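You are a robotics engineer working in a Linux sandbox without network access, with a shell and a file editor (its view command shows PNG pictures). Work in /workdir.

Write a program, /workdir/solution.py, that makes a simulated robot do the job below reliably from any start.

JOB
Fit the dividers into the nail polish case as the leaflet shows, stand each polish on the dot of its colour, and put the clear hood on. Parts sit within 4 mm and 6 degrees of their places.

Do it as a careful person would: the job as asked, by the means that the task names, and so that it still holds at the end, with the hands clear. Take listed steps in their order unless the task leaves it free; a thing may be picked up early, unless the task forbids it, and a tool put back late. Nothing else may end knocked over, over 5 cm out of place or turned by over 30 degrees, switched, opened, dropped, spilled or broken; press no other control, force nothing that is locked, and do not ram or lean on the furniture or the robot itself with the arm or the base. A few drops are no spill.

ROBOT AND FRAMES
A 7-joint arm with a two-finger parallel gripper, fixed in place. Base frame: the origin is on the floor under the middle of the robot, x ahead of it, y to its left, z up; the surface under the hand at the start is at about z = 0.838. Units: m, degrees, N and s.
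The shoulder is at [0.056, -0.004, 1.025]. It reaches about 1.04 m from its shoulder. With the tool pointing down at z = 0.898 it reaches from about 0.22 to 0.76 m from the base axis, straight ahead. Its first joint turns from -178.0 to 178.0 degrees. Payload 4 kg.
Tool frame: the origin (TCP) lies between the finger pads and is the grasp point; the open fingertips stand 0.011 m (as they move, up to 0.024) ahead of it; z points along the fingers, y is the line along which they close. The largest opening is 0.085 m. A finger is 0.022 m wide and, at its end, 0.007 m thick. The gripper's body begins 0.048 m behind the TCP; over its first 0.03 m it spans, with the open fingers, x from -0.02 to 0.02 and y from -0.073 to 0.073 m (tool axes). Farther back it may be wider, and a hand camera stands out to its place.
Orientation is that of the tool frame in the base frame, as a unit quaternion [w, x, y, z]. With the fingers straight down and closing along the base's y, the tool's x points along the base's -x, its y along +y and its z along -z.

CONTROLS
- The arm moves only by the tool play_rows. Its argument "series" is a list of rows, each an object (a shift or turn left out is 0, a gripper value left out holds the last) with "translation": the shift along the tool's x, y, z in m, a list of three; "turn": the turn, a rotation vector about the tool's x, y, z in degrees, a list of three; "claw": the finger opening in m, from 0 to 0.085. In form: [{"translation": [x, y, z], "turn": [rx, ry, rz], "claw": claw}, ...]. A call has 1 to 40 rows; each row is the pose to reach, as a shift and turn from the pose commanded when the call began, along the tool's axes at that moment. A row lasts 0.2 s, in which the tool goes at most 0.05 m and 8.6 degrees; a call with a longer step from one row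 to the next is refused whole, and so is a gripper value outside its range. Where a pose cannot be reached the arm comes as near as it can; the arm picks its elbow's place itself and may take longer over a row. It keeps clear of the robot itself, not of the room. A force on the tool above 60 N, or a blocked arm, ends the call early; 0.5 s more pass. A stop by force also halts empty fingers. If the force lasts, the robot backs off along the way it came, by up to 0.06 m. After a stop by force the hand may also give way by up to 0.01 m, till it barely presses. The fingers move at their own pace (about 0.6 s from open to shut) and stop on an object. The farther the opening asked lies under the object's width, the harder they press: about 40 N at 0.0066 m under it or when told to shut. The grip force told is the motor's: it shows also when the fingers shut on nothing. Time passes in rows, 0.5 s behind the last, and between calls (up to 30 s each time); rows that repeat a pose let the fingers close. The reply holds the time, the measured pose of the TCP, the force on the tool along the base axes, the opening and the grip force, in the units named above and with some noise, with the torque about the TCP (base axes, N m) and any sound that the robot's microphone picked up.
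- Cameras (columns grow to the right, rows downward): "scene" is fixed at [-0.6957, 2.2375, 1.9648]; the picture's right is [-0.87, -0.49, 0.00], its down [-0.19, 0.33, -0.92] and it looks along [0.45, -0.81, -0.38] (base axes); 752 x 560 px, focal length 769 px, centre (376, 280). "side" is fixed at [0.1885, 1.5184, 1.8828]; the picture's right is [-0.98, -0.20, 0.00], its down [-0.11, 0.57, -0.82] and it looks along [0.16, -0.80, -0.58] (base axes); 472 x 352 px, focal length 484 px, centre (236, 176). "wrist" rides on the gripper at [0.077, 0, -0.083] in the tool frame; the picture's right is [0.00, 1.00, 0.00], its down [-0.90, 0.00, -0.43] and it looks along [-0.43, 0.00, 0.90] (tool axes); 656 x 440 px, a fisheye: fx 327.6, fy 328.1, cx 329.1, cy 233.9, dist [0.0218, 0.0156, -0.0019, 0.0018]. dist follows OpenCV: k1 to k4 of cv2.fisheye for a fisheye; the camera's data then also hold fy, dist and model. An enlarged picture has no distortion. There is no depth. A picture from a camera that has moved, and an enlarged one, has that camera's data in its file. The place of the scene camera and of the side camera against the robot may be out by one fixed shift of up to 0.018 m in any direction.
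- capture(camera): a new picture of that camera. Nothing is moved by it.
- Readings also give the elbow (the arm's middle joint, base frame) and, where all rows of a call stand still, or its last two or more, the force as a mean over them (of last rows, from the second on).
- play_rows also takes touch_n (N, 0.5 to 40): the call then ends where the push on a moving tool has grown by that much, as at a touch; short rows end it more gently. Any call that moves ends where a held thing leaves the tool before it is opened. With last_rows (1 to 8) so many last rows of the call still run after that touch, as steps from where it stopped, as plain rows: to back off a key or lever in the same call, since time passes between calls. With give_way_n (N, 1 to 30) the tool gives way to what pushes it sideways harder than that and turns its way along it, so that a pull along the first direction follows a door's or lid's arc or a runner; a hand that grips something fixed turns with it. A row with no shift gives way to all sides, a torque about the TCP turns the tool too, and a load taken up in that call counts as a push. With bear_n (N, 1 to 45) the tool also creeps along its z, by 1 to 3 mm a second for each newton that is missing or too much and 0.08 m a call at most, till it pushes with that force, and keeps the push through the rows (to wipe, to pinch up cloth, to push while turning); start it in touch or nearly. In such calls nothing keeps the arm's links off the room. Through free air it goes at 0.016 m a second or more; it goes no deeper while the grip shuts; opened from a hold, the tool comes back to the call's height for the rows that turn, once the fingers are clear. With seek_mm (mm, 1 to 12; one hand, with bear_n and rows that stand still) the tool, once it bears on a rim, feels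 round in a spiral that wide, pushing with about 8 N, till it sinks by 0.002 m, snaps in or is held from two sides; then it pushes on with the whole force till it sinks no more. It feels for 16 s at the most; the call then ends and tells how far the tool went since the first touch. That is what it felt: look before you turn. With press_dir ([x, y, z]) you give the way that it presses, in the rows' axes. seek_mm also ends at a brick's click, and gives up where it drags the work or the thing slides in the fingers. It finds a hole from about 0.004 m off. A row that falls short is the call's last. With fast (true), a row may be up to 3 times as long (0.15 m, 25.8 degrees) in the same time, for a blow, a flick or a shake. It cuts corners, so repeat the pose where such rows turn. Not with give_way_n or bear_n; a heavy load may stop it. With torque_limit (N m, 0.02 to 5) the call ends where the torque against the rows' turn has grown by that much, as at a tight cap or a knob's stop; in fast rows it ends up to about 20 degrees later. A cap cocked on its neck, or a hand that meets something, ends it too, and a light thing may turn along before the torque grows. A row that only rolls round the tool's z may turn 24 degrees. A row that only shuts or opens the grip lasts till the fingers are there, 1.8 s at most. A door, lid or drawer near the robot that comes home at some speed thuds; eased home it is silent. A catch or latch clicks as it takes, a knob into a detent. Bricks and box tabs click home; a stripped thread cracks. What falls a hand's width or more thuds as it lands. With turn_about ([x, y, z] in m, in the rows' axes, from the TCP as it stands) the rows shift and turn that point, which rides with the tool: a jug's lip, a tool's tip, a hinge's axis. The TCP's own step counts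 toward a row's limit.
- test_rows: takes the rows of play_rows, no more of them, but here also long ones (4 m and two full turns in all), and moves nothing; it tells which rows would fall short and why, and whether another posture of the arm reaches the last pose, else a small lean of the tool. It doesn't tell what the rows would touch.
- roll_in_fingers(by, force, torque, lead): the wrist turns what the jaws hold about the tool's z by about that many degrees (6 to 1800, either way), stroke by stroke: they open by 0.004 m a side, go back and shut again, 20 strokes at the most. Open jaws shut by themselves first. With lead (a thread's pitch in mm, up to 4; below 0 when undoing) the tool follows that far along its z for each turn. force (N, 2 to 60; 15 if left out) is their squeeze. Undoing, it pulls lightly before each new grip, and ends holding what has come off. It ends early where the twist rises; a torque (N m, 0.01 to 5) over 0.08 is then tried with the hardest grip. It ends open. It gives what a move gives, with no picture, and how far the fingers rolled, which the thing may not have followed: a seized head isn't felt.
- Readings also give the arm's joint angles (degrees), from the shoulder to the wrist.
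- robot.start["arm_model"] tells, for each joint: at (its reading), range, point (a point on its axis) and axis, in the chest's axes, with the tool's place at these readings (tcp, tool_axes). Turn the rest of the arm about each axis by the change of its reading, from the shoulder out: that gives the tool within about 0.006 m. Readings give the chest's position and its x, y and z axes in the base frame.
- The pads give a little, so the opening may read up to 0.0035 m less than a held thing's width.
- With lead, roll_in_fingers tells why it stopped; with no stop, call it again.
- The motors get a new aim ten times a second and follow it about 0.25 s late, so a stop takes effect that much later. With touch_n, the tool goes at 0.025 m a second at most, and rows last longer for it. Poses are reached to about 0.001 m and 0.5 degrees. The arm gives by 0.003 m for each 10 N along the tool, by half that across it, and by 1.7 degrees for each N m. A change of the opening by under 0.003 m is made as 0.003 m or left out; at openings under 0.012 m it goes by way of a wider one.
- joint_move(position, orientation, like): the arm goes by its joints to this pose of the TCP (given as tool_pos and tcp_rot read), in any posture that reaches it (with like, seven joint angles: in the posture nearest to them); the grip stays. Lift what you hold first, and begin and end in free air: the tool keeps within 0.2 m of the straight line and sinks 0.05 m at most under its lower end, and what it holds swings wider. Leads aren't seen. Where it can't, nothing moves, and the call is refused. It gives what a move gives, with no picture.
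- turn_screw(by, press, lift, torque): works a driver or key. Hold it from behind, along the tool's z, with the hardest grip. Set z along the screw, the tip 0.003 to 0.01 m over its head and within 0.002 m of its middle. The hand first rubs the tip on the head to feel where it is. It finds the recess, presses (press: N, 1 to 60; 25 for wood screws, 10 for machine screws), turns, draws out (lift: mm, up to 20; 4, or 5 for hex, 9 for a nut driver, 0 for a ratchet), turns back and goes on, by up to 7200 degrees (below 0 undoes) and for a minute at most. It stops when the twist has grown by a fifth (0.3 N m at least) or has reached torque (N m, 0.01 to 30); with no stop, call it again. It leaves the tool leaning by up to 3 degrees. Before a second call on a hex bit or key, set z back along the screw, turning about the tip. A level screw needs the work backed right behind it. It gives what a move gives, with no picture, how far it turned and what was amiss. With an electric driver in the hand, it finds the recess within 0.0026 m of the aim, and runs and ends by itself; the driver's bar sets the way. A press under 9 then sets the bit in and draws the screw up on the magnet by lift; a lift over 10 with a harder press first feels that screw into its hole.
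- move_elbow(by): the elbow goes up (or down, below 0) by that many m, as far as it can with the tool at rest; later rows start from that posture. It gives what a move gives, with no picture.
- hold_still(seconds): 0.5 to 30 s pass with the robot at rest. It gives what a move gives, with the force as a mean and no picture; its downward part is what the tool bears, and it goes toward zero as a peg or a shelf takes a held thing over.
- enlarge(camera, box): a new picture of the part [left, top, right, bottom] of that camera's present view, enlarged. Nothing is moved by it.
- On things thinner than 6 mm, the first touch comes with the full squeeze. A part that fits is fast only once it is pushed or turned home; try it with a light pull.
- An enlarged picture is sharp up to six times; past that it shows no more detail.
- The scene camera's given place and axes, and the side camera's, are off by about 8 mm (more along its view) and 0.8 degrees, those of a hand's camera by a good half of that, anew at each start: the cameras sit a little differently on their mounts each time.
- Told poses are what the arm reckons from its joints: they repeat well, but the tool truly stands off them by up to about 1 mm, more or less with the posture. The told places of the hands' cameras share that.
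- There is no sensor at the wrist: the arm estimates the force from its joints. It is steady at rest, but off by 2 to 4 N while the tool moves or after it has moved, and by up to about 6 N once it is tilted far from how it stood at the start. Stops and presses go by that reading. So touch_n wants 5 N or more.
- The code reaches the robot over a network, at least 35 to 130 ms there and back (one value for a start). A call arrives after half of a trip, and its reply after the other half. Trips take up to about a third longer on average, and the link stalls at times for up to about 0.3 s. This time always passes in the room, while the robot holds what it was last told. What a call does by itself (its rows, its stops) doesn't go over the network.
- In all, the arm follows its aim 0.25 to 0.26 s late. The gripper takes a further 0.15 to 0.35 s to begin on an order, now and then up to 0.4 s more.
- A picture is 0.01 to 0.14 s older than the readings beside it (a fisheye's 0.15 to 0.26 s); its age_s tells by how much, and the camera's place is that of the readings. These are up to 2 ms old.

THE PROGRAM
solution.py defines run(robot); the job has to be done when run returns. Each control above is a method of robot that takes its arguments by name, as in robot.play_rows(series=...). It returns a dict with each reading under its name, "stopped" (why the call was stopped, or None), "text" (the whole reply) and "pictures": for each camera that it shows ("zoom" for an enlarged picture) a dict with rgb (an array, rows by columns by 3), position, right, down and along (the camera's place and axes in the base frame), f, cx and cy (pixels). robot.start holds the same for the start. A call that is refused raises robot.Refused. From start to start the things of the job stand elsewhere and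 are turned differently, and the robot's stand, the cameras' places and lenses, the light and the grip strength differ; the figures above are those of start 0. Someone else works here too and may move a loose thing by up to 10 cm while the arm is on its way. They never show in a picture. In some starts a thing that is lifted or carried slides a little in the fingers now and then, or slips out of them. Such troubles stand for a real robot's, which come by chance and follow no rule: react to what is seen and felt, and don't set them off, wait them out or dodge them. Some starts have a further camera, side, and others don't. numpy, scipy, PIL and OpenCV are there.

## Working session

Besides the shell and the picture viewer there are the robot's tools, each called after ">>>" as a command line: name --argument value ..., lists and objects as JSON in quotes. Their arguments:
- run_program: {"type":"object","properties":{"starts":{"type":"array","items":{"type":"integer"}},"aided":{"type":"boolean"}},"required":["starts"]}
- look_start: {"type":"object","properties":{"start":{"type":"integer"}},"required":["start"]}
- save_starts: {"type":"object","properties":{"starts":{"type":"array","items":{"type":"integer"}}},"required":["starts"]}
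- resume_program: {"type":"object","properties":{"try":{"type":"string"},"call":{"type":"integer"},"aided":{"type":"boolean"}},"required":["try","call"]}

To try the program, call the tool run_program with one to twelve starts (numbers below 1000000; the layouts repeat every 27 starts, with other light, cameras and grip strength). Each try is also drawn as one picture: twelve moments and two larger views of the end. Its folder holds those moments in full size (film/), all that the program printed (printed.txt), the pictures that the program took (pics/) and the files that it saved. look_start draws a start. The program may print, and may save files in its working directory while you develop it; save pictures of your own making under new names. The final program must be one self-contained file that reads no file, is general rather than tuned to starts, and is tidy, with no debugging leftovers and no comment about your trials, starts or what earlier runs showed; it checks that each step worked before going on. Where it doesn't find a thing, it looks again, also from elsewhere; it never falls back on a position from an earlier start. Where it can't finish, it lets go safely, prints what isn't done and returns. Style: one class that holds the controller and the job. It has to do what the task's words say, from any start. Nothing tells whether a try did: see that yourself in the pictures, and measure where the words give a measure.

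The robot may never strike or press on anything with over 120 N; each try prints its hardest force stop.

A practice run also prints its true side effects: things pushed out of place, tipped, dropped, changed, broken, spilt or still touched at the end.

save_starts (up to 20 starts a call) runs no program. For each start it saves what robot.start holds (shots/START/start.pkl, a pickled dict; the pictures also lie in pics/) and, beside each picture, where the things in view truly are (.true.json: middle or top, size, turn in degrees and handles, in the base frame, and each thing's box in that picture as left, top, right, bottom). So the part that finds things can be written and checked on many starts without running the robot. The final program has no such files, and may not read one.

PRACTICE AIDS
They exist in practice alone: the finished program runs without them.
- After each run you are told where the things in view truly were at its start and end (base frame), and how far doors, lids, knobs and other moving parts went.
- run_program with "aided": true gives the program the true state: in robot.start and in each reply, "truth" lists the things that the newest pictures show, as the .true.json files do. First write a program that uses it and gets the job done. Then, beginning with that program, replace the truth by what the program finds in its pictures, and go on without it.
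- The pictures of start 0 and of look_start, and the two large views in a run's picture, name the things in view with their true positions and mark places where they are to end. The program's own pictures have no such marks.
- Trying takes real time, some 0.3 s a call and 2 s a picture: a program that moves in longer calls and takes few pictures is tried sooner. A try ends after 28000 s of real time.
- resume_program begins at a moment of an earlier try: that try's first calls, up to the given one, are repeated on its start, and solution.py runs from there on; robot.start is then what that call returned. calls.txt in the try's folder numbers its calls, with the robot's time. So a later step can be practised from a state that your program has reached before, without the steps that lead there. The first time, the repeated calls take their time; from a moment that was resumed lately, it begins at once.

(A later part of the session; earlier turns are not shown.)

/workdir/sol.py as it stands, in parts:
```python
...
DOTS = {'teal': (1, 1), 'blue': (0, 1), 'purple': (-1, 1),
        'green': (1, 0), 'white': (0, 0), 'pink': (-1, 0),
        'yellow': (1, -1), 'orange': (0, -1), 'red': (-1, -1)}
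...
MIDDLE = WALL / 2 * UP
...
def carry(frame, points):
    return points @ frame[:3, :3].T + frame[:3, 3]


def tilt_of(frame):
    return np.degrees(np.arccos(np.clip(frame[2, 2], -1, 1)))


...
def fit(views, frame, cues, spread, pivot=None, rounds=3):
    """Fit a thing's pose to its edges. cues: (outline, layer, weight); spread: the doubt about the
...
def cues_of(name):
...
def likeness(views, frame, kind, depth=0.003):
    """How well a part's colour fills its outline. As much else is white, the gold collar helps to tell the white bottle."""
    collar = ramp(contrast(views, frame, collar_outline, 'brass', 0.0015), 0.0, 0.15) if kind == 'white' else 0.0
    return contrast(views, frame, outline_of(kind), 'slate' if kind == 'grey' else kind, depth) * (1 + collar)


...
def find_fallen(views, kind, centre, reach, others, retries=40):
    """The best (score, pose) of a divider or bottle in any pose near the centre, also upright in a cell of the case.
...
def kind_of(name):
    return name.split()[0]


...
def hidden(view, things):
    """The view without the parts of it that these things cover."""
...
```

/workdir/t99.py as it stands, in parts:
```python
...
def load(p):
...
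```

```bash
cd /workdir && sed -n 1,330p src/f_robot.py
```

```text
# ------------------------------------------------------------------ the controller and the job

STEPS = ['grey 1', 'grey 2', 'brown 1', 'brown 2', *DOTS, 'hood']
EYE_HEIGHT = 1.27
# Where the camera goes for a survey: along the row, and away from the robot.
SURVEY = [[(x, -0.13) for x in np.linspace(-0.42, 0.42, 7)], [(x, 0.07) for x in np.linspace(0.42, -0.42, 7)]]
# Views of the case that tell the camera's error: the hand's yaw and lean, the distance, the place in the picture.
CHECKS = [(0, 20, 0.44, 15, -28), (0, 20, 0.44, 15, 28), (-90, 0, 0.25, 12, 18), (-90, 10, 0.28, 18, -8),
          (0, 15, 0.28, 18, -22), (0, 15, 0.26, 14, 22), (90, 10, 0.28, 18, 8), (90, 0, 0.25, 12, -18)]
# Shifts in mm along a part's axes, and turns in degrees, that are tried when a part doesn't go in.
FEELERS = [(0, 0, 0), (-1.2, 0, 0), (1.2, 0, 0), (0, 1.4, 0), (0, -1.4, 0), (0, 0, 1.2), (0, 0, -1.2), (-2.4, 0, 0), (2.4, 0, 0)]


class Fitter:
    """Drives the robot through the job. A step that fails raises RuntimeError."""

    def __init__(self, robot):
        self.robot = robot
        self.lens = robot.start['pictures']['wrist']
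        self.mount, self.balance = np.zeros(6), np.full(3, 1 / 170)
        self.things, self.seated, self.lost_at, self.held = {}, {}, {}, None
        self.row = self.room = self.way_out = None
        self.take(robot.start)
        self.aimed = self.tool

    # -------------------------------------------------------------- moving

    def take(self, reply):
        w, x, y, z = reply['tcp_rot']
        self.tool = pose(reply['tool_pos'], Rotation.from_quat([x, y, z, w]).as_matrix())
        self.opening, self.joints = reply['grip_width'], np.array(reply['joint angles'])
        self.last = reply  #D
        return reply.get('stopped')

    def play(self, poses, claw=None, **options):
        """Go through the poses; gives why the arm stopped early, if it did."""
        while poses:
            rows = []
            for target in poses[:40]:
                change = np.linalg.inv(self.aimed) @ target
                turn = np.degrees(turn_of(change[:3, :3]))
                rows.append({'translation': change[:3, 3].tolist(), 'turn': turn.tolist()})
                if claw is not None:
                    rows[-1]['claw'] = float(np.clip(claw, 0.0, OPEN))
                if np.linalg.norm(turn) > 150:
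                    break
            stop = self.take(self.robot.play_rows(series=rows, **options))
            if self.held and self.opening < self.held.width - 0.0035:
                name, self.held, self.aimed = self.held.name, None, self.tool
                self.lost_at[name] = self.tool[:3, 3]
                note('LOST', name, self.tool, stop)  #D
                raise RuntimeError(f'the {name} part slipped out of the fingers')
            miss = change_between(target, self.tool)
            near = np.linalg.norm(miss[:3]) < 0.006 and np.linalg.norm(miss[3:]) < np.radians(3)
            self.aimed = nudged(target, 0.25 * miss) if near and not stop else self.tool
            note('   play', len(rows), (target[:3, 3] * 1e3).round(1), 'err', ((self.tool[:3, 3] - target[:3, 3]) * 1e3).round(1), np.degrees(np.linalg.norm(miss[3:])).round(1), 'F', self.last['contact_force'], 'w', self.opening, self.last['grip_force'], 'q', self.joints.round().astype(int), stop or '', self.last.get('sound', ''))  #D
            if stop or not near:
                return stop or 'the arm fell short'
            poses = poses[len(rows):]
        return None

    def move(self, poses, claw=None, **options):
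        stop = self.play(poses + poses[-1:], claw, **options)
        if stop:
            raise RuntimeError(stop)

    def glide(self, target, step=0.02, claw=None, **options):
        self.move(straight(self.aimed, target, step), claw, **options)

    def set_fingers(self, opening):
        self.play([self.aimed] * 3, opening)

    def try_travel(self, target, claw=None):
        """Go to a pose through free space; tells whether there was a way."""
        if np.linalg.norm(change_between(self.aimed, target) * [1, 1, 1, 0.15, 0.15, 0.15]) < 0.015:
            self.glide(target, 0.01, claw)
            return True
        balls = hand_balls(np.clip(claw or 0.0, self.opening, OPEN))
        if self.held:
            carried = thing_balls(self.held.name)
            balls = np.vstack([balls, np.column_stack([carry(self.held.frame, carried[:, :3]), carried[:, 3]])])
        ease, path = plan_route(self.room, self.things, self.aimed, target, balls)
        note('  route', ease, len(path))  #D
        if ease > 0.1:
            self.move(path, claw)
        return ease > 0.1

    def travel(self, target, claw=None):
        if not self.try_travel(target, claw):
            raise RuntimeError('there is no clear way')

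    def straighten(self):
        """In free air, bring the elbow back over the wrist, where the plans expect it."""
        if abs(self.joints[2]) > 35:
            x, y, z, w = Rotation.from_matrix(self.tool[:3, :3]).as_quat()
            try:
                self.take(self.robot.joint_move(position=self.tool[:3, 3].tolist(), orientation=[w, x, y, z],
                                                like=joints_for(self.tool).tolist()))
            except self.robot.Refused:
                self.take(self.robot.move_elbow(by=0.3))
                note('   refused')  #D
            note('   straighten', self.joints.round())  #D
            self.aimed = self.tool

    def rise_over(self, place):
        """Bring the camera to a place high over the counter, if the arm reaches it."""
        tools = [tool for tool in (eye_pose(level(place, EYE_HEIGHT), 0, lean) for lean in range(20, 55, 5)) if slack(tool) > 8]
        if not tools:
            return False
        try:
            arrived = self.try_travel(tools[0], None if self.held else OPEN)
        except RuntimeError as trouble:
            note('rise_over', trouble)  #D
            if 'body' not in str(trouble) and 'fell short' not in str(trouble):
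                raise
            arrived = False
        if self.tool[2, 3] > 1.1:
            self.straighten()
        return arrived

    # -------------------------------------------------------------- seeing

    def look(self):
        return read_view(self.robot.capture(camera='wrist')['pictures']['wrist'], self.mount, self.balance, self.opening)

    def zoom(self, points):
        eye, lens = nudged(self.tool @ pose(CAMERA, CAMERA_AXES), self.mount), self.lens
        pixels = project(Record(place=eye[:3, 3], axes=eye[:3, :3], fx=lens['f'], fy=lens['fy'], cx=lens['cx'],
                                cy=lens['cy'], dist=np.array(lens['dist'])), points)
        size = np.array(lens['rgb'].shape[1::-1])
        low = np.clip(pixels.min(0) - 6, 0, size - 60)
        high = np.clip(pixels.max(0) + 6, low + 60, size)
        reply = self.robot.enlarge(camera='wrist', box=[int(v) for v in (*low, *high)])
        return read_view(reply['pictures']['zoom'], self.mount, self.balance, self.opening)

    def look_for_case(self, place, reach):
        """Look down from a place, set the colours by the pale counter, and give the case's score and pose, and the picture."""
        if not self.rise_over(place):
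            return 0.0, None, None
        picture = self.robot.capture(camera='wrist')['pictures']['wrist']
        self.balance = 1 / np.median(picture['rgb'][picture['rgb'].min(-1) > 90], 0)
        view = read_view(picture, self.mount, self.balance, self.opening)
        return *find_case([view], place + 0.1 * unit(place - SHOULDER), reach)[0], picture

    def find_work(self):
        """Find the case, and learn from it how the camera sits on the hand."""
        angles = np.linspace(0, -azimuth(self.tool[:3, 3]), 20)
        self.move([flat_pose(0, 0, 0, angle) @ self.aimed for angle in angles], OPEN)
        self.glide(pose(level(self.tool[:3, 3], EYE_HEIGHT - 0.09), self.tool[:3, :3]), 0.04)
        self.glide(nudged(self.aimed, [0, 0, 0, 0, 0, np.radians(self.joints[6])]))
        for angle in np.radians([0, 45, -45, 90, -90]):
            score, case, _ = self.look_for_case(SHOULDER + 0.42 * heading(angle), 0.35)
            note('case', np.degrees(angle), score, case)  #D
            if score > 0.5:
                break
        else:
            raise RuntimeError('the case is not in sight')
        score, case, overview = self.look_for_case(case[:3, 3] - 0.1 * unit(level(case[:3, 3] - SHOULDER, 0)), 0.15)
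        if score < 0.5:
            raise RuntimeError('the case is not where it was seen')
        views = []
        for yaw, lean, distance, up, side in CHECKS:
            axes = hand_axes(azimuth(case[:3, 3] - SHOULDER) + np.radians(yaw), np.radians(lean))
            ray = axes @ Rotation.from_euler('yx', [up, side], degrees=True).apply(CAMERA_AXES[:, 2])
            tool = pose(case[:3, 3] - distance * ray - axes @ CAMERA, axes)
            if slack(tool) > 3:
                self.move(swung(self.aimed, tool))
                views.append(self.zoom(carry(case, bounds('case'))))
        self.glide(shifted(self.aimed, 0.14 * UP), 0.04)
        found = calibrate(views, case, self.mount)
        if found is None:
            raise RuntimeError('the views of the case disagree')
        self.mount, self.things['case'] = found
        if self.balance.min() < 1 / 235:
            self.balance = balance_by_floor(views, found[1])
        self.row = find_row([read_view(overview, self.mount, self.balance, OPEN)], found[1])
        note('mount', (self.mount[:3] * 1e3).round(2), np.degrees(self.mount[3:]).round(2), found[1], 'row', self.row)  #D

    def inspect(self, spot, reach):
        """Enlarged views of a spot from several sides."""
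        x, y, _ = carry(np.linalg.inv(self.row), spot)
        eyes = np.clip([[x - 0.11, y - 0.1, 0], [x + 0.11, y - 0.1, 0], [x, y + 0.03, 0]], [-0.5, -0.14, 0], [0.5, 0.07, 0])
        box = level(spot, FLOOR) + corners((-reach, reach), (-reach, reach), (0, 0.05))
        return [self.zoom(box) for eye in carry(self.row, eyes) if self.rise_over(eye)]

    def on_counter(self, frame):
        x, y, _ = carry(np.linalg.inv(self.row), frame[:3, 3])
        return abs(x) < 0.62 and -0.36 < y < 0.3

    def find_bottle(self, views, colour, least=0.22):
        found = [item for item in find_polish(views, colour, self.row[:3, 3], 0.6, self.things) if self.on_counter(item[1])]
        for score, frame in found[:6]:
            note('candidate', colour, score, frame)  #D
            if score > 0.05 and (score < 0.3 or colour == 'white'):
                spot = carry(frame, 0.03 * UP)
                close = self.inspect(spot, 0.06)
                score, frame = polish_at(close, colour, carry(frame, MIDDLE), COUNTER + 0.004) if close else (0.0, None)
                note('  inspected', score, frame)  #D
            if score > least:
                self.things[colour] = settled(colour, frame)
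                return

    def find_near(self, name, spot, reach=0.09):
        """Look closely for a part that may lie any way round near a spot; tells whether it is there."""
        close = self.inspect(spot, 0.1)
        score, frame = find_fallen(close, kind_of(name), spot, reach, self.things) if close else (0.0, None)
        note('near', name, spot.round(3), score, frame)  #D
        if score < 0.26:
            return False
        self.things[name] = settled(kind_of(name), frame)
        self.count_if_seated(name)
        return True

    def count_if_seated(self, name):
        frame, seat = self.things[name], self.things['case'] @ seat_of(name)
        if np.linalg.norm((seat - frame)[:3, 3]) < 0.0035 and tilt_of(frame) < 2.5:
            self.things[name], self.seated[name] = seat, seat_of(name)

    def seek(self, name, spot):
        """Find a part anew that has left its known place for somewhere near the spot."""
        del self.things[name]
        if name == 'hood' or not self.find_near(name, spot):
            raise RuntimeError(f'the {name} part is not where it should be')

    def find_stray(self, views, name):
        """Look for a part that is not where such parts rest: wherever the views hint at it,
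        where it left the fingers, in the case and in the rack."""
        found = [find_fallen(nearest_views(views, centre, 5), kind_of(name), centre, 0.2, self.things, 10)
                 for centre in carry(self.row, corners((-0.3, 0.0, 0.3), (-0.06,), (0.0,))) if nearest_views(views, centre, 5)]
        note('stray', name, [(round(float(score), 2), frame[:3, 3].round(3)) for score, frame in found])  #D
        score, frame = ranked(found)[0]
        spots = [carry(frame, MIDDLE) if score > 0.08 else None, self.lost_at.get(name),
                 self.things['case'][:3, 3], carry(self.row, np.array([0.17, 0.0, 0.0]))]
        any(self.find_near(name, spot) for spot in spots if spot is not None)

    def find_spare_dividers(self, views, kind):
        """Find the dividers of a kind that stand ready. One that doesn't is left the earlier turn."""
        def in_rack(frame):
            return self.room is None or any(np.linalg.norm((frame - slot)[:2, 3]) < 0.005 for slot in self.room.fixed.values())

        missing = [name for name in (f'{kind} 2', f'{kind} 1') if name not in self.things]
        if missing:
            centre = carry(self.row, np.array([0.22, 0.0, 0.0]))
            found = [(score, frame) for score, frame in find_dividers(views, kind, centre, 0.25, 8)
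                     if all(distance_to(name, place, frame[:3, 3] + 0.02 * UP) > 0.01 for name, place in self.things.items())]
            note(kind, [round(float(score), 2) for score, _ in found])  #D
            frames = [frame for score, frame in found if score > (0.3 if in_rack(frame) else 0.6)][:len(missing)]
            for name, frame in zip(missing, sorted(frames, key=lambda frame: -np.linalg.norm((frame - self.row)[:3, 3]))):
                if self.room is None or not self.find_near(name, carry(frame, MIDDLE), 0.02):
                    self.things[name] = frame

    def still_stands(self, views, name):
        """Whether a spare divider is seen upright where it was."""
        frame = self.things[name]
        if kind_of(name) not in LENGTH or has_fallen(name, frame):
            return False
        seen, support = fit(nearest_views(views, frame[:3, 3], 3), frame, cues_of(kind_of(name)), [4, 3, 0.5, 2, 0.1, 2])
        return support > 0.55 and np.linalg.norm(change_between(frame, seen)[:3]) < 0.003

    def search_hood(self, views):
        """Find the hood. Unless the views show it plainly where it was left, look closely: it may lean on something."""
        self.seated.pop('hood', None)
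        known = self.things.pop('hood', None)
        for score, frame in find_hood(views, self.row[:3, 3], 0.55)[:3]:
            note('hood', score, frame)  #D
            undisturbed = self.room is None or known is not None and np.linalg.norm((known - frame)[:3, 3]) < 0.005
            if score < 0.26 or not undisturbed:
                close = self.inspect(frame[:3, 3], 0.12)
                score, frame = find_leaning_hood(close, frame) if close else (0.0, None)
                note('  leaning hood', score, frame)  #D
                if score < 0.42:
                    continue
            self.things['hood'] = frame
            return
        raise RuntimeError('the hood is not in sight')

    def case_is_covered(self):
        points = carry(self.things['hood'], thing_balls('hood')[:, :3])
        return np.all(abs(carry(np.linalg.inv(self.things['case']), points)[:, :2]) < RIM - PLATE, 1).any()

    def survey(self):
        """Look over the counter: where each part is, and which space is free."""
        views = []
        for eyes in SURVEY:
            views += [self.look() for x, y in eyes if self.rise_over(carry(self.row, np.array([x, y, 0.0])))]
            if self.room is None:
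                self.row = find_row(views, self.things['case'])
        mark_ground(views, self.row)
        self.search_hood(views)
        if self.case_is_covered():
            with suppress(RuntimeError):
                self.search_case()
        elif self.room is not None:
            self.search_case()
            self.review()
        self.things = {name: frame for name, frame in self.things.items()
                       if name in ('case', 'hood', *self.seated) or self.still_stands(views, name)}
        for kind in LENGTH:
            self.find_spare_dividers(views, kind)
        for colour in DOTS:
            if colour not in self.things:
                self.find_bottle(views, colour)
        for name in [name for name in STEPS[:-1] if name not in self.things][:4]:
            self.find_stray(views, name)
        for colour in ('white', 'orange'):
            if colour not in self.things:
                self.find_bottle(views, colour, 0.14)
        if self.room is None:
            self.room = new_room(self.row)
            self.room.fixed = {f'rack {name}': self.things[name] for name in STEPS[:4] if name in self.things}
        self.room.fixed = {name: frame for name, frame in self.room.fixed.items() if kind_of(name) == 'rack'}
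        carve(self.room, views, self.things)
        dump('room.pk', (self.room, self.things, self.row, self.mount, self.balance, Rec.n))  #D

    def measure(self, views, name):
        """The pose of a resting part, if the views show it about where it should be."""
        kind, frame = kind_of(name), self.things[name]
        fitted, support = fit(views, frame, cues_of(kind), doubt_about(name, frame))
        colour = likeness(views, fitted, name) if name in DOTS else 1.0
        note('again', name, support, colour, change_text(frame, fitted), fitted)  #D
        pale = name == 'white' and distance_to('case', self.things['case'], carry(frame, MIDDLE)) < 0.025
        least = 0.55 if kind in LENGTH and not has_fallen(name, frame) else 0.32
        return fitted if support > least and colour > (0.05 if pale else 0.22) else None

    def find_again(self, name):
        """Measure a resting part from where the hand is now."""
        fitted = self.measure([self.zoom(carry(self.things[name], bounds(name, 0.012)))], name)
        if fitted is None:
```

```bash
cd /workdir && sed -n 331,700p src/f_robot.py
```

```text
            raise RuntimeError(f'the {name} part is not where it should be')
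        self.things[name] = fitted
        return fitted

    def set_case(self, frame):
        self.things['case'] = frame
        self.things.update({name: frame @ seat for name, seat in self.seated.items()})

    def uncovered(self, view):
        return hidden(view, {self.held.name: self.tool @ self.held.frame}) if self.held and self.held.name != 'hood' else view

    def hand_is_upright(self):
        return tilt_of(self.tool) > 145

    def find_case_again(self, least=0.35, frame=None):
        """The case as it is seen from where the hand is now, if it is about where it was, or at the given pose."""
        frame = self.things['case'] if frame is None else frame
        view = hidden(self.uncovered(self.zoom(carry(frame, bounds('case')))),
                      {name: frame @ seat for name, seat in self.seated.items() if name != 'hood'})
        fitted, support = fit([view], frame, cues_of('case'), [1.5, 1.5, 0.01, 0.01, 0.01, 1])
        note('case again', support, change_text(frame, fitted), fitted)  #D
        if support < least or np.linalg.norm(fitted[:3, 3] - frame[:3, 3]) > 0.0035:
            return None
        if self.hand_is_upright():
            self.set_case(fitted)
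        return fitted

    def search_case(self):
        """Find the case anew from high above, and from both sides, as a held part hides what lies straight ahead."""
        place, views = self.things['case'][:3, 3], []
        for side in (0.12, -0.12, 0.0, 0.2, -0.2):
            if self.rise_over(place - 0.1 * self.row[:3, 1] + side * self.row[:3, 0]):
                views.append(self.uncovered(self.look()))
                score, frame = find_case(views, place, 0.16, self.seated)[0] if len(views) > 1 else (0.0, None)
                note('search case', score, frame)  #D
                if score > 0.25 and self.find_case_again(0.33, frame) is not None:
                    return
        raise RuntimeError('the case is not in sight')

    def review(self):
        """Look at the bottles in the case, or before those at the dividers, from two sides,
        and strike those that are not in their places off the list."""
        views, place = [], self.things['case'][:3, 3]
        for side in (-0.07, 0.07):
            tool = eye_pose(level(place - 0.04 * self.row[:3, 1] + side * self.row[:3, 0], 1.17), 0, 20)
            self.travel(tool, OPEN)
            views.append(self.zoom(carry(self.things['case'], bounds('hood', 0.005))))
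        if self.find_case_again(0.5) is None:
            self.search_case()
        for name in [name for name in self.seated if name in DOTS] or list(self.seated):
            frame = self.measure([hidden(view, self.in_front(view, name)) for view in views], name)
            self.check_seat(name, self.things['case'], frame)
            if name not in (*self.seated, *DOTS):
                self.seek(name, carry(self.things[name], MIDDLE))

    def in_front(self, view, name):
        """The case's other bottles that stand nearer to the camera."""
        distances = {other: np.linalg.norm(self.things[other][:3, 3] - view.place) for other in self.seated if other in DOTS}
        return {other: self.things[other] for other, distance in distances.items() if distance < distances[name]}

    def find_in_hand(self):
        held = self.held
        frame = self.tool @ held.frame
        fitted, score = find_held(self.zoom(carry(frame, bounds(held.name, 0.012))), held.name, frame, held.width)
        note('in hand', held.name, score, change_text(self.tool, fitted @ np.linalg.inv(frame) @ self.tool), fitted)  #D
        if score < 0.25:
            raise RuntimeError(f'the {held.name} part is not in the fingers as it should be')
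        held.frame = np.linalg.inv(self.tool) @ fitted

    # -------------------------------------------------------------- handling

    def note_bump(self):
        """Remember that the fingertips met something here."""
        for side in (-1, 1):
            tip = [0, side * (self.opening / 2 + 0.004), reach_of_tips(self.opening), 0, 0, 0]
            self.room.fixed[f'bump {len(self.room.fixed)}'] = nudged(self.tool, tip)
        note('BUMP', self.tool)  #D

    def shove(self, name):
        """Slide a fallen divider to where the fingers can get at it."""
        plan = plan_shove(self.room, self.things, name)
        if plan is None:
            raise RuntimeError(f'the fingers cannot get at the {name} part')
        note('SHOVE', name, plan.start, plan.shift.round(3), plan.ease)  #D
        self.travel(shifted(plan.start, 0.09 * UP), 0.0)
        self.glide(shifted(plan.start, 0.05 * UP), 0.01)
        if self.play(straight(self.aimed, shifted(plan.start, -0.001 * UP), 0.005), touch_n=7):
            self.note_bump()
        elif self.play(straight(self.aimed, shifted(self.aimed, plan.shift), 0.005), touch_n=10):
            self.note_bump()
        spot = carry(self.things[name], MIDDLE) + level(self.tool[:3, 3] - plan.start[:3, 3], 0.0)
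        self.glide(shifted(self.aimed, -0.004 * unit(plan.shift)))
        self.glide(shifted(self.aimed, 0.09 * UP), 0.01)
        self.seek(name, spot)

    def pick(self, plan):
        """Take a part and lift it; tells whether the plan still held when the part was seen from close by."""
        name, width, hold, rise = plan.name, plan.grasp.width, plan.pick @ plan.grasp.tool, plan.rise
        self.travel(shifted(self.things[name] @ hold, rise), width + 0.04)
        view = self.zoom(carry(self.things[name], bounds(name, 0.012)))
        frame = self.measure([view], name)
        if frame is None:
            self.seek(name, carry(self.things[name], MIDDLE))
            return False
        if width == PLATE and not has_fallen(name, frame):
            frame, _ = fit([view], frame, edge_on_cues(kind_of(name)), [2.5, 0.3, 0.05, 0.2, 0.05, 0.2])
        self.things[name], target = frame, frame @ hold
        if ease_of(self.room, self.things, name, frame, target[None], rise[None], width)[0] < min(0.45, plan.ease - 0.1):
            return False
        self.way_out = shifted(target, rise)
        self.glide(shifted(target, 0.8 * rise), 0.01, width + SPARE)
        if self.play(straight(self.aimed, nudged(target, [0, 0, plan.grasp.dip, 0, 0, 0]), 0.005), touch_n=8):
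            if change_between(self.tool, target)[2] > 0.0015:
                self.note_bump()
                self.glide(self.way_out, 0.01)
                self.way_out = None
                return False
        self.set_fingers(width - 0.008)
        if not max(width - 0.005, 0.002) < self.opening < width + 0.003:
            self.set_fingers(width + SPARE)
            raise RuntimeError(f'the fingers missed the {name} part')
        slip = change_between(self.tool, target) * [1, 0, 1, 0, 1, 0]
        self.held = Record(name=name, width=width, origin=frame, frame=nudged(np.eye(4), slip) @ np.linalg.inv(plan.grasp.tool))
        del self.things[name]
        self.glide(shifted(self.aimed, 0.015 * unit(rise) + 0.005 * UP), 0.005)
        self.glide(self.way_out, 0.015)
        self.way_out = None
        return True

    def holding_over(self, goal, height):
        return shifted(goal, height * UP) @ np.linalg.inv(self.held.frame)

    def best_turn(self, goal):
        """The goal, turned so that the hand has the most room there with the part as it is held; or None."""
        grasp = Record(tool=np.linalg.inv(self.held.frame), width=self.held.width)
        options = best_turns(self.room, self.things, self.held.name, shifted(goal, 0.002 * UP), [grasp])
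        return options[0].turn if options else None

    def lower(self, goal):
        """Lower the held part toward the goal till it touches; gives how high over it it stopped."""
        self.play(straight(self.aimed, self.holding_over(goal, -0.007), 0.002), touch_n=7)
        height = (self.tool @ self.held.frame)[2, 3] - goal[2, 3]
        note('lowered', height)  #D
        return height

    def let_go(self, frame):
        name, width = self.held.name, self.held.width
        self.things[name], self.held = frame, None
        self.set_fingers(width + SPARE)
        self.glide(shifted(self.aimed, 0.03 * UP), 0.01)
        self.glide(shifted(self.aimed, (rise_of(name) - 0.03) * UP), 0.02, width + (SPARE if name in DOTS else 0.04))

    def put_aside(self, goals):
        """Set the held part down on the counter, at the first of the goals where the hand has room."""
        name = self.held.name
        for goal in goals:
            turn = self.best_turn(goal)
            if turn is None or not self.try_travel(self.holding_over(goal @ turn, rise_of(name))):
                continue
            self.find_in_hand()
            self.glide(self.holding_over(goal @ turn, 0.8 * rise_of(name)), 0.01)
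            self.glide(self.holding_over(goal @ turn, 0.015), 0.005, touch_n=8)
            if self.lower(goal @ turn) < (0.016 if name in DOTS else 0.008):
                self.let_go(goal)
                return self.find_again(name)
            self.glide(self.holding_over(goal @ turn, rise_of(name)), 0.01)
        raise RuntimeError(f'there is no place for the {name} part')

    def line_up(self, in_doubt):
        """Bring the held part over its seat, by fresh pictures of the case and of the part; gives the seat's pose.
        A hand that leans far sees little of the case, so that any doubt is then settled from above."""
        name, searched = self.held.name, False
        for _ in range(5):
            turn = self.best_turn(self.things['case'] @ seat_of(name))
            if turn is None:
                break
            self.travel(self.holding_over(self.things['case'] @ seat_of(name) @ turn, rise_of(name)))
            self.find_in_hand()
            if self.hand_is_upright():
                sure = self.find_case_again(0.35 if searched else 0.5) is not None
            else:
                sure = searched or not in_doubt and self.find_case_again(0.4) is not None
            if not sure:
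                self.search_case()
                searched = True
                continue
            goal = self.things['case'] @ seat_of(name) @ turn
            miss = change_between(self.aimed, self.holding_over(goal, rise_of(name)))
            if np.linalg.norm(miss[:3]) < 0.004 and np.linalg.norm(miss[3:]) < np.radians(3):
                return goal
        raise RuntimeError(f'the {name} part cannot be brought over its place')

    def put_in(self):
        name, blocked = self.held.name, 0
        for _ in FEELERS:
            x, y, turn = FEELERS[blocked]
            goal = nudged(self.line_up(blocked > 0), [x / 1000, y / 1000, 0, 0, 0, np.radians(turn)])
            self.glide(self.holding_over(goal, 0.93 * rise_of(name)), 0.01)
            self.play(straight(self.aimed, self.holding_over(goal, WALL + 0.006), 0.005), touch_n=8)
            height = self.lower(goal)
            if -0.0055 < height < 0.012:
                break
            blocked += height > 0
            self.glide(self.holding_over(goal, rise_of(name)), 0.01)
        else:
            raise RuntimeError(f'the {name} part does not go in')
        self.let_go(self.things['case'] @ seat_of(name))
        self.seated[name] = seat_of(name)
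        if kind_of(name) in LENGTH:
            return self.review()
        case = self.find_case_again()
        if case is None:
            self.search_case()
            case = self.things['case']
        self.check_seat(name, case, self.find_again(name))

    def check_seat(self, name, case, frame):
        """Strike a part off the list if it is not seen close enough to its place in the case."""
        miss = 1.0 if frame is None else np.linalg.norm(change_between(case @ seat_of(name), frame)[:3])
        note('SEAT', name, miss * 1e3)  #D
        if miss > 0.003:
            del self.seated[name]
            self.things[name] = self.things[name] if frame is None else frame

    def next_move(self, name):
        """The plan that seats a part, or that first moves it, or a part in its way, to a better place.
        Of two like dividers, either may go in first."""
        seats = {other: self.things['case'] @ seat_of(other) for other in STEPS if kind_of(other) == kind_of(name)}
        plan = plan_way(self.room, self.things, name, seats[name])
        distances = {other: distance_to(other, frame, self.things[name][:3, 3] + 0.015 * UP) for other, frame in self.things.items()
                     if other not in (name, 'case', *self.seated) and not has_fallen(other, frame)}
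        for other in sorted(distances, key=distances.get):
            if ease_in(plan) > (TIGHT if has_fallen(name, self.things[name]) and other not in seats else 0.7) or distances[other] > 0.1:
                continue
            rest = {key: frame for key, frame in self.things.items() if key != other}
            if ease_in(plan_way(self.room, rest, name, seats[name])) > ease_in(plan) + 0.25:
                aside = plan_way(self.room, self.things, other, seats.get(other))
                plan = aside if ease_in(aside) > ease_in(plan) + 0.1 else plan
        if plan:
            plan.seats = plan.goal is seats.get(plan.name)
            note('PLAN', plan.name, 'seat' if plan.seats else plan.goal, plan_text(plan, self.things), plan.rise.round(3))  #D
        return plan

    def do_step(self, name):
        for _ in range(10):
            if name not in self.things:
                raise RuntimeError(f'the {name} part is not in sight')
            if name in self.seated:
                return
            plan = self.next_move(name)
            if plan is None and has_fallen(name, self.things[name]):
                self.shove(name)
            elif plan is None:
                raise RuntimeError(f'the hand has no room to take the {name} part')
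            elif self.pick(plan):
                self.put_in() if plan.seats else self.put_aside([plan.goal])
        raise RuntimeError(f'the {name} part could not be fitted')

    def uncover_case(self):
        """Take off a hood that lies on the case without closing it, and look afresh."""
        for _ in range(4):
            plan = plan_way(self.room, self.things, 'hood', None)
            if plan is None:
                break
            note('UNCOVER', plan.goal, plan_text(plan, self.things))  #D
            if self.pick(plan):
                self.put_aside([plan.goal])
                return self.survey()
        raise RuntimeError('the hand has no room to take the hood off')

    def back_off(self):
        """After trouble: draw the hand out, and set down what the fingers still hold."""
        above = shifted(self.aimed, np.clip(1.07 - self.aimed[2, 3], 0.0, 0.1) * UP)
        self.play(straight(self.aimed, above if self.way_out is None else self.way_out, 0.01))
        self.way_out = None
        if self.held:
            name = self.held.name
            goals = resting_places(self.room, {**self.things, name: self.held.origin}, name)
            self.put_aside([self.held.origin] + [goal for goal, _ in goals])

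    def give_up(self):
        """Leave the hand empty and clear. A part that finds no place is set down on whatever is under it."""
        with suppress(Exception):
            self.back_off()
        if self.held:
            with suppress(Exception):
                self.play(straight(self.aimed, pose(level(self.aimed[:3, 3], COUNTER), self.aimed[:3, :3]), 0.004), touch_n=6)
                self.let_go(self.tool @ self.held.frame)

    def assemble(self):
        if self.row is None:
            self.find_work()
        self.survey()
        if len(self.seated) == len(STEPS) - 1:
            self.count_if_seated('hood')
        if 'hood' in self.seated:
            return
        if self.case_is_covered():
            self.uncover_case()
        for name in STEPS[:-1]:
            self.do_step(name)
        self.review()
        for name in STEPS:
            self.do_step(name)

    def work(self):
        """Do the job; after trouble, look afresh and go on, as long as that leads anywhere."""
        setbacks = Counter()
        while setbacks[len(self.seated)] < 5:
            try:
                if setbacks:
                    self.back_off()
                self.assemble()
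                print('The case is assembled.')
                return
            except Exception as trouble:
                print(f'Trouble: {trouble}')
                note('TROUBLE', trouble, '' if type(trouble) is RuntimeError else __import__('traceback').format_exc())  #D
                self.look()  #D
                setbacks[len(self.seated)] += 1
        self.give_up()
        print('Not done:', ', '.join(name for name in STEPS if name not in self.seated) or 'the last check')


def run(robot):
    Fitter(robot).work()
```

```bash
cd /workdir && cat t98.py t99.py t100.py; ls v/nr | wc -l; cat dev.py; cat rec.py
```

```text
# collects the close views of every 'near' search -> v/nr/*.pk
from dev import *
import re
for run in sys.argv[1:]:
    J=job(run)
    for l in open(f'runs/{run}/log.txt'):
        m=re.match(r'\[(\d+)\] near (\w+)( \d)? \[(.*?)\] (\S+)',l)
        if not m: continue
        k,kind=int(m.group(1)),m.group(2); ks=[j for j in range(k-5,k+1) if J.R[j][0]=='enlarge'][-3:]
        T={}
        for j in ks:
            for t in J.R[j][2]['truth']: T[t['name'],tuple(t['centre'])]=t
        pickle.dump(dict(reps=[{'pictures':J.R[j][2]['pictures']} for j in ks],m=J.m,bal=J.bal,kind=kind,spot=np.array(m.group(4).split(),float),score=float(m.group(5)),T=list(T.values()),case=J.th['case']),open(f'v/nr/{run[:3]}_{run[9:]}_{k}.pk','wb'))
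from dev import *
def load(p):
    d=Record(**pickle.load(open(p,'rb'))); d.V=[read_view(pic_of(r),d.m,d.bal,.085) for r in d.reps]
    d.others={'case':d.case}; d.true=None
    C=sorted([t for t in d.T if d.kind in t['name']],key=lambda t:np.linalg.norm(np.array(t['centre'][:2])-d.spot[:2])+.2*(d.kind in LENGTH and t['tilt']==0))
    d.true=C[0] if C else None
    for i,t in enumerate(d.T):
        if t is d.true: continue
        if 'divider' in t['name'] and 'board' not in t['name']: d.others[t['name'].split()[1]+' %d'%i]=tframe(t)
        elif 'nail polish' in t['name'] and 'case' not in t['name'] and t['tilt']<5: d.others[t['name'].split()[0]]=tframe(t)
        elif 'hood' in t['name']: d.others['hood']=tframe(t)
    return d
if __name__=='__main__':
    for p in sorted(glob.glob('v/nr/*.pk')):
        d=load(p); t=d.true; print(p[5:-3],d.kind,d.score,t and (round(1e3*np.linalg.norm(np.array(t['centre'][:2])-d.spot[:2])),t['tilt'],t['centre'][2]),end=' | ')
    d=load('v/nr/035_197_222.pk'); show([bgr(v) for v in d.V]+[g8(layer(v,'brown')) for v in d.V],3,450)
from t99 import *
for tag in ('035_197_222','034_190_367','034_195_316','035_200_259','035_200_200'):
    d=load(f'v/nr/{tag}.pk'); c=np.array(d.true['centre']); h=heading(np.radians(d.true['yaw']))
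    out=[]
    for v in d.V:
        for x in (-.04,.04):
            r,g,b=sample(blur(v.rgb*v.balance,2),project(v,(c+x*h)[None]))[0]; out.append('%.2f/%.2f/%.2f'%(r,r-g,g-b))
    print(tag,*out)
d=load('v/nr/035_199_802.pk'); e=load('v/nr/035_199_203.pk'); f=load('v/nr/035_196_154.pk')
show([bgr(v) for v in d.V]+[g8(layer(v,'pink')) for v in d.V]+[bgr(v) for v in e.V]+[g8(layer(v,'slate')) for v in e.V]+[bgr(v) for v in f.V]+[g8(layer(v,'slate')) for v in f.V],6,320)
48
import pickle,glob,os,sys,time
import numpy as np, cv2
src=''.join(open(f).read() for f in sorted(glob.glob('/workdir/src/*.py')))
open('/workdir/sol.py','w').write(src)
sys.path.insert(0,'/workdir')
from sol import *
import sol
def oldview(f,mount=np.zeros(6),bal=np.ones(3)/170):
    d=pickle.load(open(f,'rb')); v=read_view(d['pic'],mount,bal,d['w']); v.truth=d['truth']; return v
def bgr(v): return np.clip((v.rgb*v.balance)[:,:,::-1]*170,0,255).astype(np.uint8).copy()
def draw(im,v,frame,outline,col=(0,255,255),k=1):
    _,px,t,n=edge_probe(v,frame,outline)
    for p,tt in zip(px,t): cv2.line(im,tuple((((p-tt*.7+.5)*k-.5)*16).astype(int)),tuple((((p+tt*.7+.5)*k-.5)*16).astype(int)),col,1,cv2.LINE_AA,4)
    return im
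from mos import mosaic
def show(ims,cols=3,w=656): mosaic(ims,'/workdir/v/m.png',cols,w)
def g8(a,lo=0,hi=1): return cv2.cvtColor((np.clip((a-lo)/(hi-lo),0,1)*255).astype(np.uint8),cv2.COLOR_GRAY2BGR)
def lv(f,mount=None):
    d=pickle.load(open(f,'rb')); v=read_view(d['pic'],d['mount'] if mount is None else mount,d['bal'],d['w']); v.truth=d['truth']; v.d=d; return v
def fmt(f): return '%s yaw %.2f tilt %s'%((f[:3,3]*1e3).round(2),np.degrees(azimuth(f[:3,0])),np.degrees(np.cross(UP,f[:3,2])[:2]).round(2))
def big(v,k=1.5): return cv2.resize(bgr(v),None,fx=k,fy=k,interpolation=cv2.INTER_CUBIC)
def tframe(t,z=None): return flat_pose(*t['centre'][:2],t['foot_top_z'][0] if z is None else z,np.radians(t['yaw']))
def tget(v,name): return [t for t in v.truth if t['name']==name]
def records(run):
    out=[]
    for p in sorted(glob.glob(f'/workdir/runs/{run}/rec*.pk')):
      with open(p,'rb') as f:
        while True:
            try: out.append(pickle.load(f))
            except EOFError: break
    return out
def pic_of(rep):
    p=dict(list(rep['pictures'].values())[0]); p['rgb']=cv2.imdecode(p['rgb'],1); return p
def views_of(run,mount=np.zeros(6),bal=np.ones(3)/170,lo=1,hi=9999):
    V={}; w=.085
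    for n,(name,kw,rep) in enumerate(records(run)):
        w=rep.get('grip_width',w)
        if name in('capture','enlarge') and lo<=n<=hi: V[n]=read_view(pic_of(rep),mount,bal,w)
    return V
from tr import truth
LAY=list(range(27))
def data(i):
    run=[r for r in ('013','012','011','010') if os.path.exists(f'/workdir/runs/{r}_start{i}/cal.pk') and (r,i)!=('013',6)][0]+f'_start{i}'
    m,bal,case,row,n=pickle.load(open(f'/workdir/runs/{run}/cal.pk','rb'))
    V=list(views_of(run,m,bal,lo=n).values())
    T={}
    for t in truth(i): T.setdefault(t['name'],[]).append(t)
    return Record(case=case,row=row,S=[v for v in V if v.dist is not None],Z=[v for v in V if v.dist is None],T=T,run=run,m=m,bal=bal)
def axis_err(f,t):
    c=f[:3,3]+.036*f[:3,2]; return '%s tilt %.0f/%d'%(((c-t['centre'])*1e3).round(1),tilt_of(f),t['tilt'])
def roomim(room,things,k=3):
    solid=room.gaps<0; h=np.where(solid.any(0),room.heights[len(room.heights)-1-np.argmax(solid[::-1],0)],COUNTER)
    im=cv2.applyColorMap((ramp(h,COUNTER,1.16)*255).astype(np.uint8),cv2.COLORMAP_TURBO)
    im[room.board&~solid.any(0)]=(80,140,180); im[room.counter&~room.board&~solid.any(0)]=(90,90,90)
    im=cv2.resize(im,None,fx=k,fy=k,interpolation=cv2.INTER_NEAREST)
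    for n,f in things.items():
        p=grid_index(room.grid,carry(f,bounds(n)))*k+k/2
        cv2.polylines(im,[cv2.convexHull(p.astype(np.int32))],True,(255,255,255),1)
    return im[::-1]
np.set_printoptions(suppress=True,linewidth=200)
def job(run):
    room,th,row,m,bal,n=pickle.load(open(f'/workdir/runs/{run}/room.pk','rb'))
    R=records(run); W=[]; w=.085
    for _,_,rep in R: w=rep.get('grip_width',w); W.append(w)
    return Record(room=room,th=th,row=row,m=m,bal=bal,n=n,R=R,view=lambda k:read_view(pic_of(R[k][2]),m,bal,W[k]))
def state(run,n): return Record(**pickle.load(open(f'/workdir/v/state_{run}_{n}.pk','rb')))
exec(open('/workdir/rec.py').read().split('class Rec')[0].replace('def fmt','def fmt2'))


# ---- development only
import pickle, time
_log = None
def fmt(f): return '%s yaw %.1f tilt %s'%((f[:3,3]*1e3).round(1),np.degrees(azimuth(f[:3,0])),np.degrees(np.cross(UP,f[:3,2])[:2]).round(1))
def note(*a):
    global _log
    if _log is None: _log=open('log.txt','w')
    print('[%d]'%Rec.n,*[fmt(x) if isinstance(x,np.ndarray) and x.shape==(4,4) else round(float(x),4) if isinstance(x,(float,np.floating)) else x for x in a],file=_log,flush=True)
def change_text(a,b):
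    c=change_between(a,b); return 'd%s r%s'%((c[:3]*1e3).round(1),np.degrees(c[3:]).round(1))
def plan_text(p,th):
    t=th[p.name]@p.pick@p.grasp.tool; g=p.goal@p.put@p.grasp.tool
    ti=lambda t:np.degrees(np.arccos(min(1,-t[2,2])))
    return 'm%.1f e%.2f w%d lean %d>%d q7 %d>%d'%(p.merit,p.ease,p.grasp.width*1e3,round(ti(t)),round(ti(g)),joints_for(t)[6],joints_for(g)[6])
def dump(name,x): pickle.dump(x,open(name,'wb'))
class Rec:
    n=0
    def __init__(s,robot):
        s.r=robot; s.start=robot.start; s.Refused=robot.Refused; s.f=open('rec.pk','wb'); s.part=0; s.save('start',{},robot.start)
    def save(s,name,kw,rep):
        rep=dict(rep)
        if rep.get('pictures'):
            rep['pictures']={k:{**p,'rgb':cv2.imencode('.png',p['rgb'])[1]} for k,p in rep['pictures'].items() if k in('wrist','zoom')}
        pickle.dump((name,kw,rep),s.f); s.f.flush()
        if s.f.tell()>30e6: s.part+=1; s.f=open('rec%02d.pk'%s.part,'wb')
    def __getattr__(s,name):
        def call(**kw):
            rep=getattr(s.r,name)(**kw); Rec.n+=1; s.save(name,kw,rep); return rep
        return call
def run(robot):  # dev
    np.set_printoptions(suppress=True,linewidth=200)
    Fitter(Rec(robot)).work()
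```

```bash
cd /workdir && cat > t101.py <<'E'
from t99 import *
out=[]
for p in sorted(glob.glob('v/nr/*.pk'))[int(sys.argv[1])::2]:
    d=load(p); t=d.true
    for kind in ('grey','brown'):
        oth=dict(d.others)
        if kind!=d.kind and d.kind in DOTS and hash(p)%1: continue
        t0=time.time(); s,f=find_fallen(d.V,kind,d.spot,.09,oth)
        _,sup=fit(d.V,f,cues_of(kind),[.3,.3,.3,.3,.3,.3])
        M=[hidden(v,{n:g for n,g in oth.items() if kind_of(n)==kind}) for v in d.V]
        L=[likeness([v],f,kind,.002) for v in M]
        C=[np.linalg.norm(carry(f,MIDDLE)-x['centre']) for x in d.T if kind in x['name']]
        print(p[5:-3],kind,'POS' if kind==d.kind else 'neg','s%.2f sup%.2f'%(s,sup),np.round(L,2),'err %.0f'%(1e3*min(C+[.999])),'tilt %.0f'%tilt_of(f),(t['tilt'] if t and kind==d.kind else ''),flush=True)
E
export OMP_NUM_THREADS=1; (timeout 550 python3 t101.py 0 > v/a0.txt &  timeout 550 python3 t101.py 1 > v/a1.txt; wait); cat v/a0.txt v/a1.txt | grep POS; cat v/a0.txt v/a1.txt | grep neg | sort -t's' -k2 | awk '{print $0}' | sort -k4 | tail -15
```

```text
034_190_138 grey POS s0.52 sup0.84 [0.46 0.67 0.65] err 1 tilt 93 90
034_190_254 brown POS s0.35 sup0.79 [0.01 0.69 0.56] err 1 tilt 88 90
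034_191_204 grey POS s0.45 sup0.75 [0.49 0.65 0.57] err 1 tilt 56 56
034_191_228 grey POS s0.43 sup0.79 [0.47 0.56 0.53] err 2 tilt 58 57
034_191_293 grey POS s0.49 sup0.83 [0.57 0.53 0.59] err 1 tilt 91 90
034_191_403 grey POS s0.50 sup0.84 [0.58 0.53 0.59] err 0 tilt 90 90
034_193_305 brown POS s0.38 sup0.93 [ 0.41  0.61 -0.  ] err 1 tilt 1 0
034_195_316 brown POS s0.35 sup0.85 [ 0.2   0.87 -0.02] err 1 tilt 89 90
035_197_222 brown POS s0.25 sup0.83 [ 0.03  0.83 -0.14] err 1 tilt 92 90
035_197_234 brown POS s0.27 sup0.80 [0.29 0.45 0.22] err 1 tilt 180 0
035_197_293 brown POS s0.25 sup0.83 [-0.01  0.86 -0.14] err 1 tilt 89 90
035_197_305 brown POS s0.29 sup0.82 [0.33 0.47 0.19] err 1 tilt 180 0
035_197_363 brown POS s0.26 sup0.84 [ 0.05  0.83 -0.16] err 0 tilt 91 90
035_197_375 brown POS s0.27 sup0.81 [0.35 0.45 0.14] err 2 tilt 180 0
035_197_434 brown POS s0.26 sup0.84 [ 0.07  0.84 -0.16] err 0 tilt 91 90
035_199_142 grey POS s0.56 sup0.80 [0.68 0.65 0.66] err 1 tilt 91 90
035_200_259 brown POS s0.62 sup0.92 [0.09 0.92 0.87] err 1 tilt 88 90
035_201_213 brown POS s0.33 sup0.89 [0.46 0.55 0.03] err 1 tilt 0 0
034_190_242 brown POS s0.41 sup0.86 [0.29 0.81 0.33] err 1 tilt 89 90
034_190_367 brown POS s0.32 sup0.84 [ 0.23  0.87 -0.15] err 1 tilt 91 90
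034_191_216 grey POS s0.39 sup0.80 [0.45 0.4  0.56] err 1 tilt 58 58
034_191_240 grey POS s0.52 sup0.86 [0.58 0.52 0.62] err 0 tilt 92 90
034_191_351 grey POS s0.51 sup0.85 [0.57 0.55 0.6 ] err 1 tilt 91 90
034_192_259 brown POS s0.42 sup0.94 [0.19 0.54 0.52] err 2 tilt 8 7
034_194_190 grey POS s0.60 sup0.84 [0.69 0.69 0.6 ] err 1 tilt 89 90
035_196_154 grey POS s0.26 sup0.70 [0.22 0.32 0.51] err 6 tilt 2 0
035_197_228 brown POS s0.28 sup0.89 [-0.05  0.87 -0.06] err 0 tilt 87 90
035_197_240 brown POS s0.12 sup0.47 [0.26 0.41 0.11] err 10 tilt 59 90
035_197_299 brown POS s0.05 sup0.40 [-0.   -0.02  0.29] err 15 tilt 12 90
035_197_311 brown POS s0.07 sup0.44 [ 0.27  0.27 -0.05] err 13 tilt 130 90
035_197_369 brown POS s0.28 sup0.85 [ 0.04  0.83 -0.05] err 1 tilt 89 90
035_197_381 brown POS s0.06 sup0.38 [0.24 0.13 0.13] err 12 tilt 133 90
035_199_203 grey POS s0.30 sup0.83 [0.34 0.35 0.33] err 1 tilt 90 90
035_200_200 brown POS s0.71 sup0.82 [0.72 0.88 0.86] err 1 tilt 82 82
035_201_77 brown POS s0.28 sup0.87 [ 0.42  0.55 -0.09] err 1 tilt 1 0
034_191_240 brown neg s0.07 sup0.56 [0.11 0.12 0.09] err 40 tilt 168 
035_197_311 grey neg s0.07 sup0.59 [0.2  0.08 0.02] err 80 tilt 175 
035_199_694 grey neg s0.07 sup0.76 [ 0.16 -0.01  0.12] err 45 tilt 12 
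035_199_706 brown neg s0.08 sup0.40 [0.07 0.13 0.36] err 107 tilt 63 
035_200_668 brown neg s0.08 sup0.57 [0.16 0.13 0.1 ] err 77 tilt 121 
034_191_216 brown neg s0.08 sup0.59 [0.09 0.16 0.13] err 34 tilt 168 
035_197_240 grey neg s0.09 sup0.48 [0.39 0.   0.06] err 91 tilt 162 
034_191_228 brown neg s0.09 sup0.54 [0.08 0.21 0.14] err 34 tilt 175 
035_199_814 brown neg s0.10 sup0.45 [0.04 0.22 0.37] err 98 tilt 115 
035_199_706 grey neg s0.10 sup0.80 [0.14 0.02 0.2 ] err 43 tilt 167 
035_199_700 grey neg s0.12 sup0.70 [ 0.46 -0.09  0.08] err 48 tilt 6 
035_199_820 grey neg s0.12 sup0.75 [0.19 0.12 0.14] err 71 tilt 0 
034_190_138 brown neg s0.20 sup0.71 [0.2  0.22 0.35] err 5 tilt 169 
034_191_204 brown neg s0.21 sup0.71 [0.15 0.25 0.34] err 3 tilt 168 
034_194_190 brown neg s0.28 sup0.70 [0.4  0.25 0.45] err 5 tilt 170 
```

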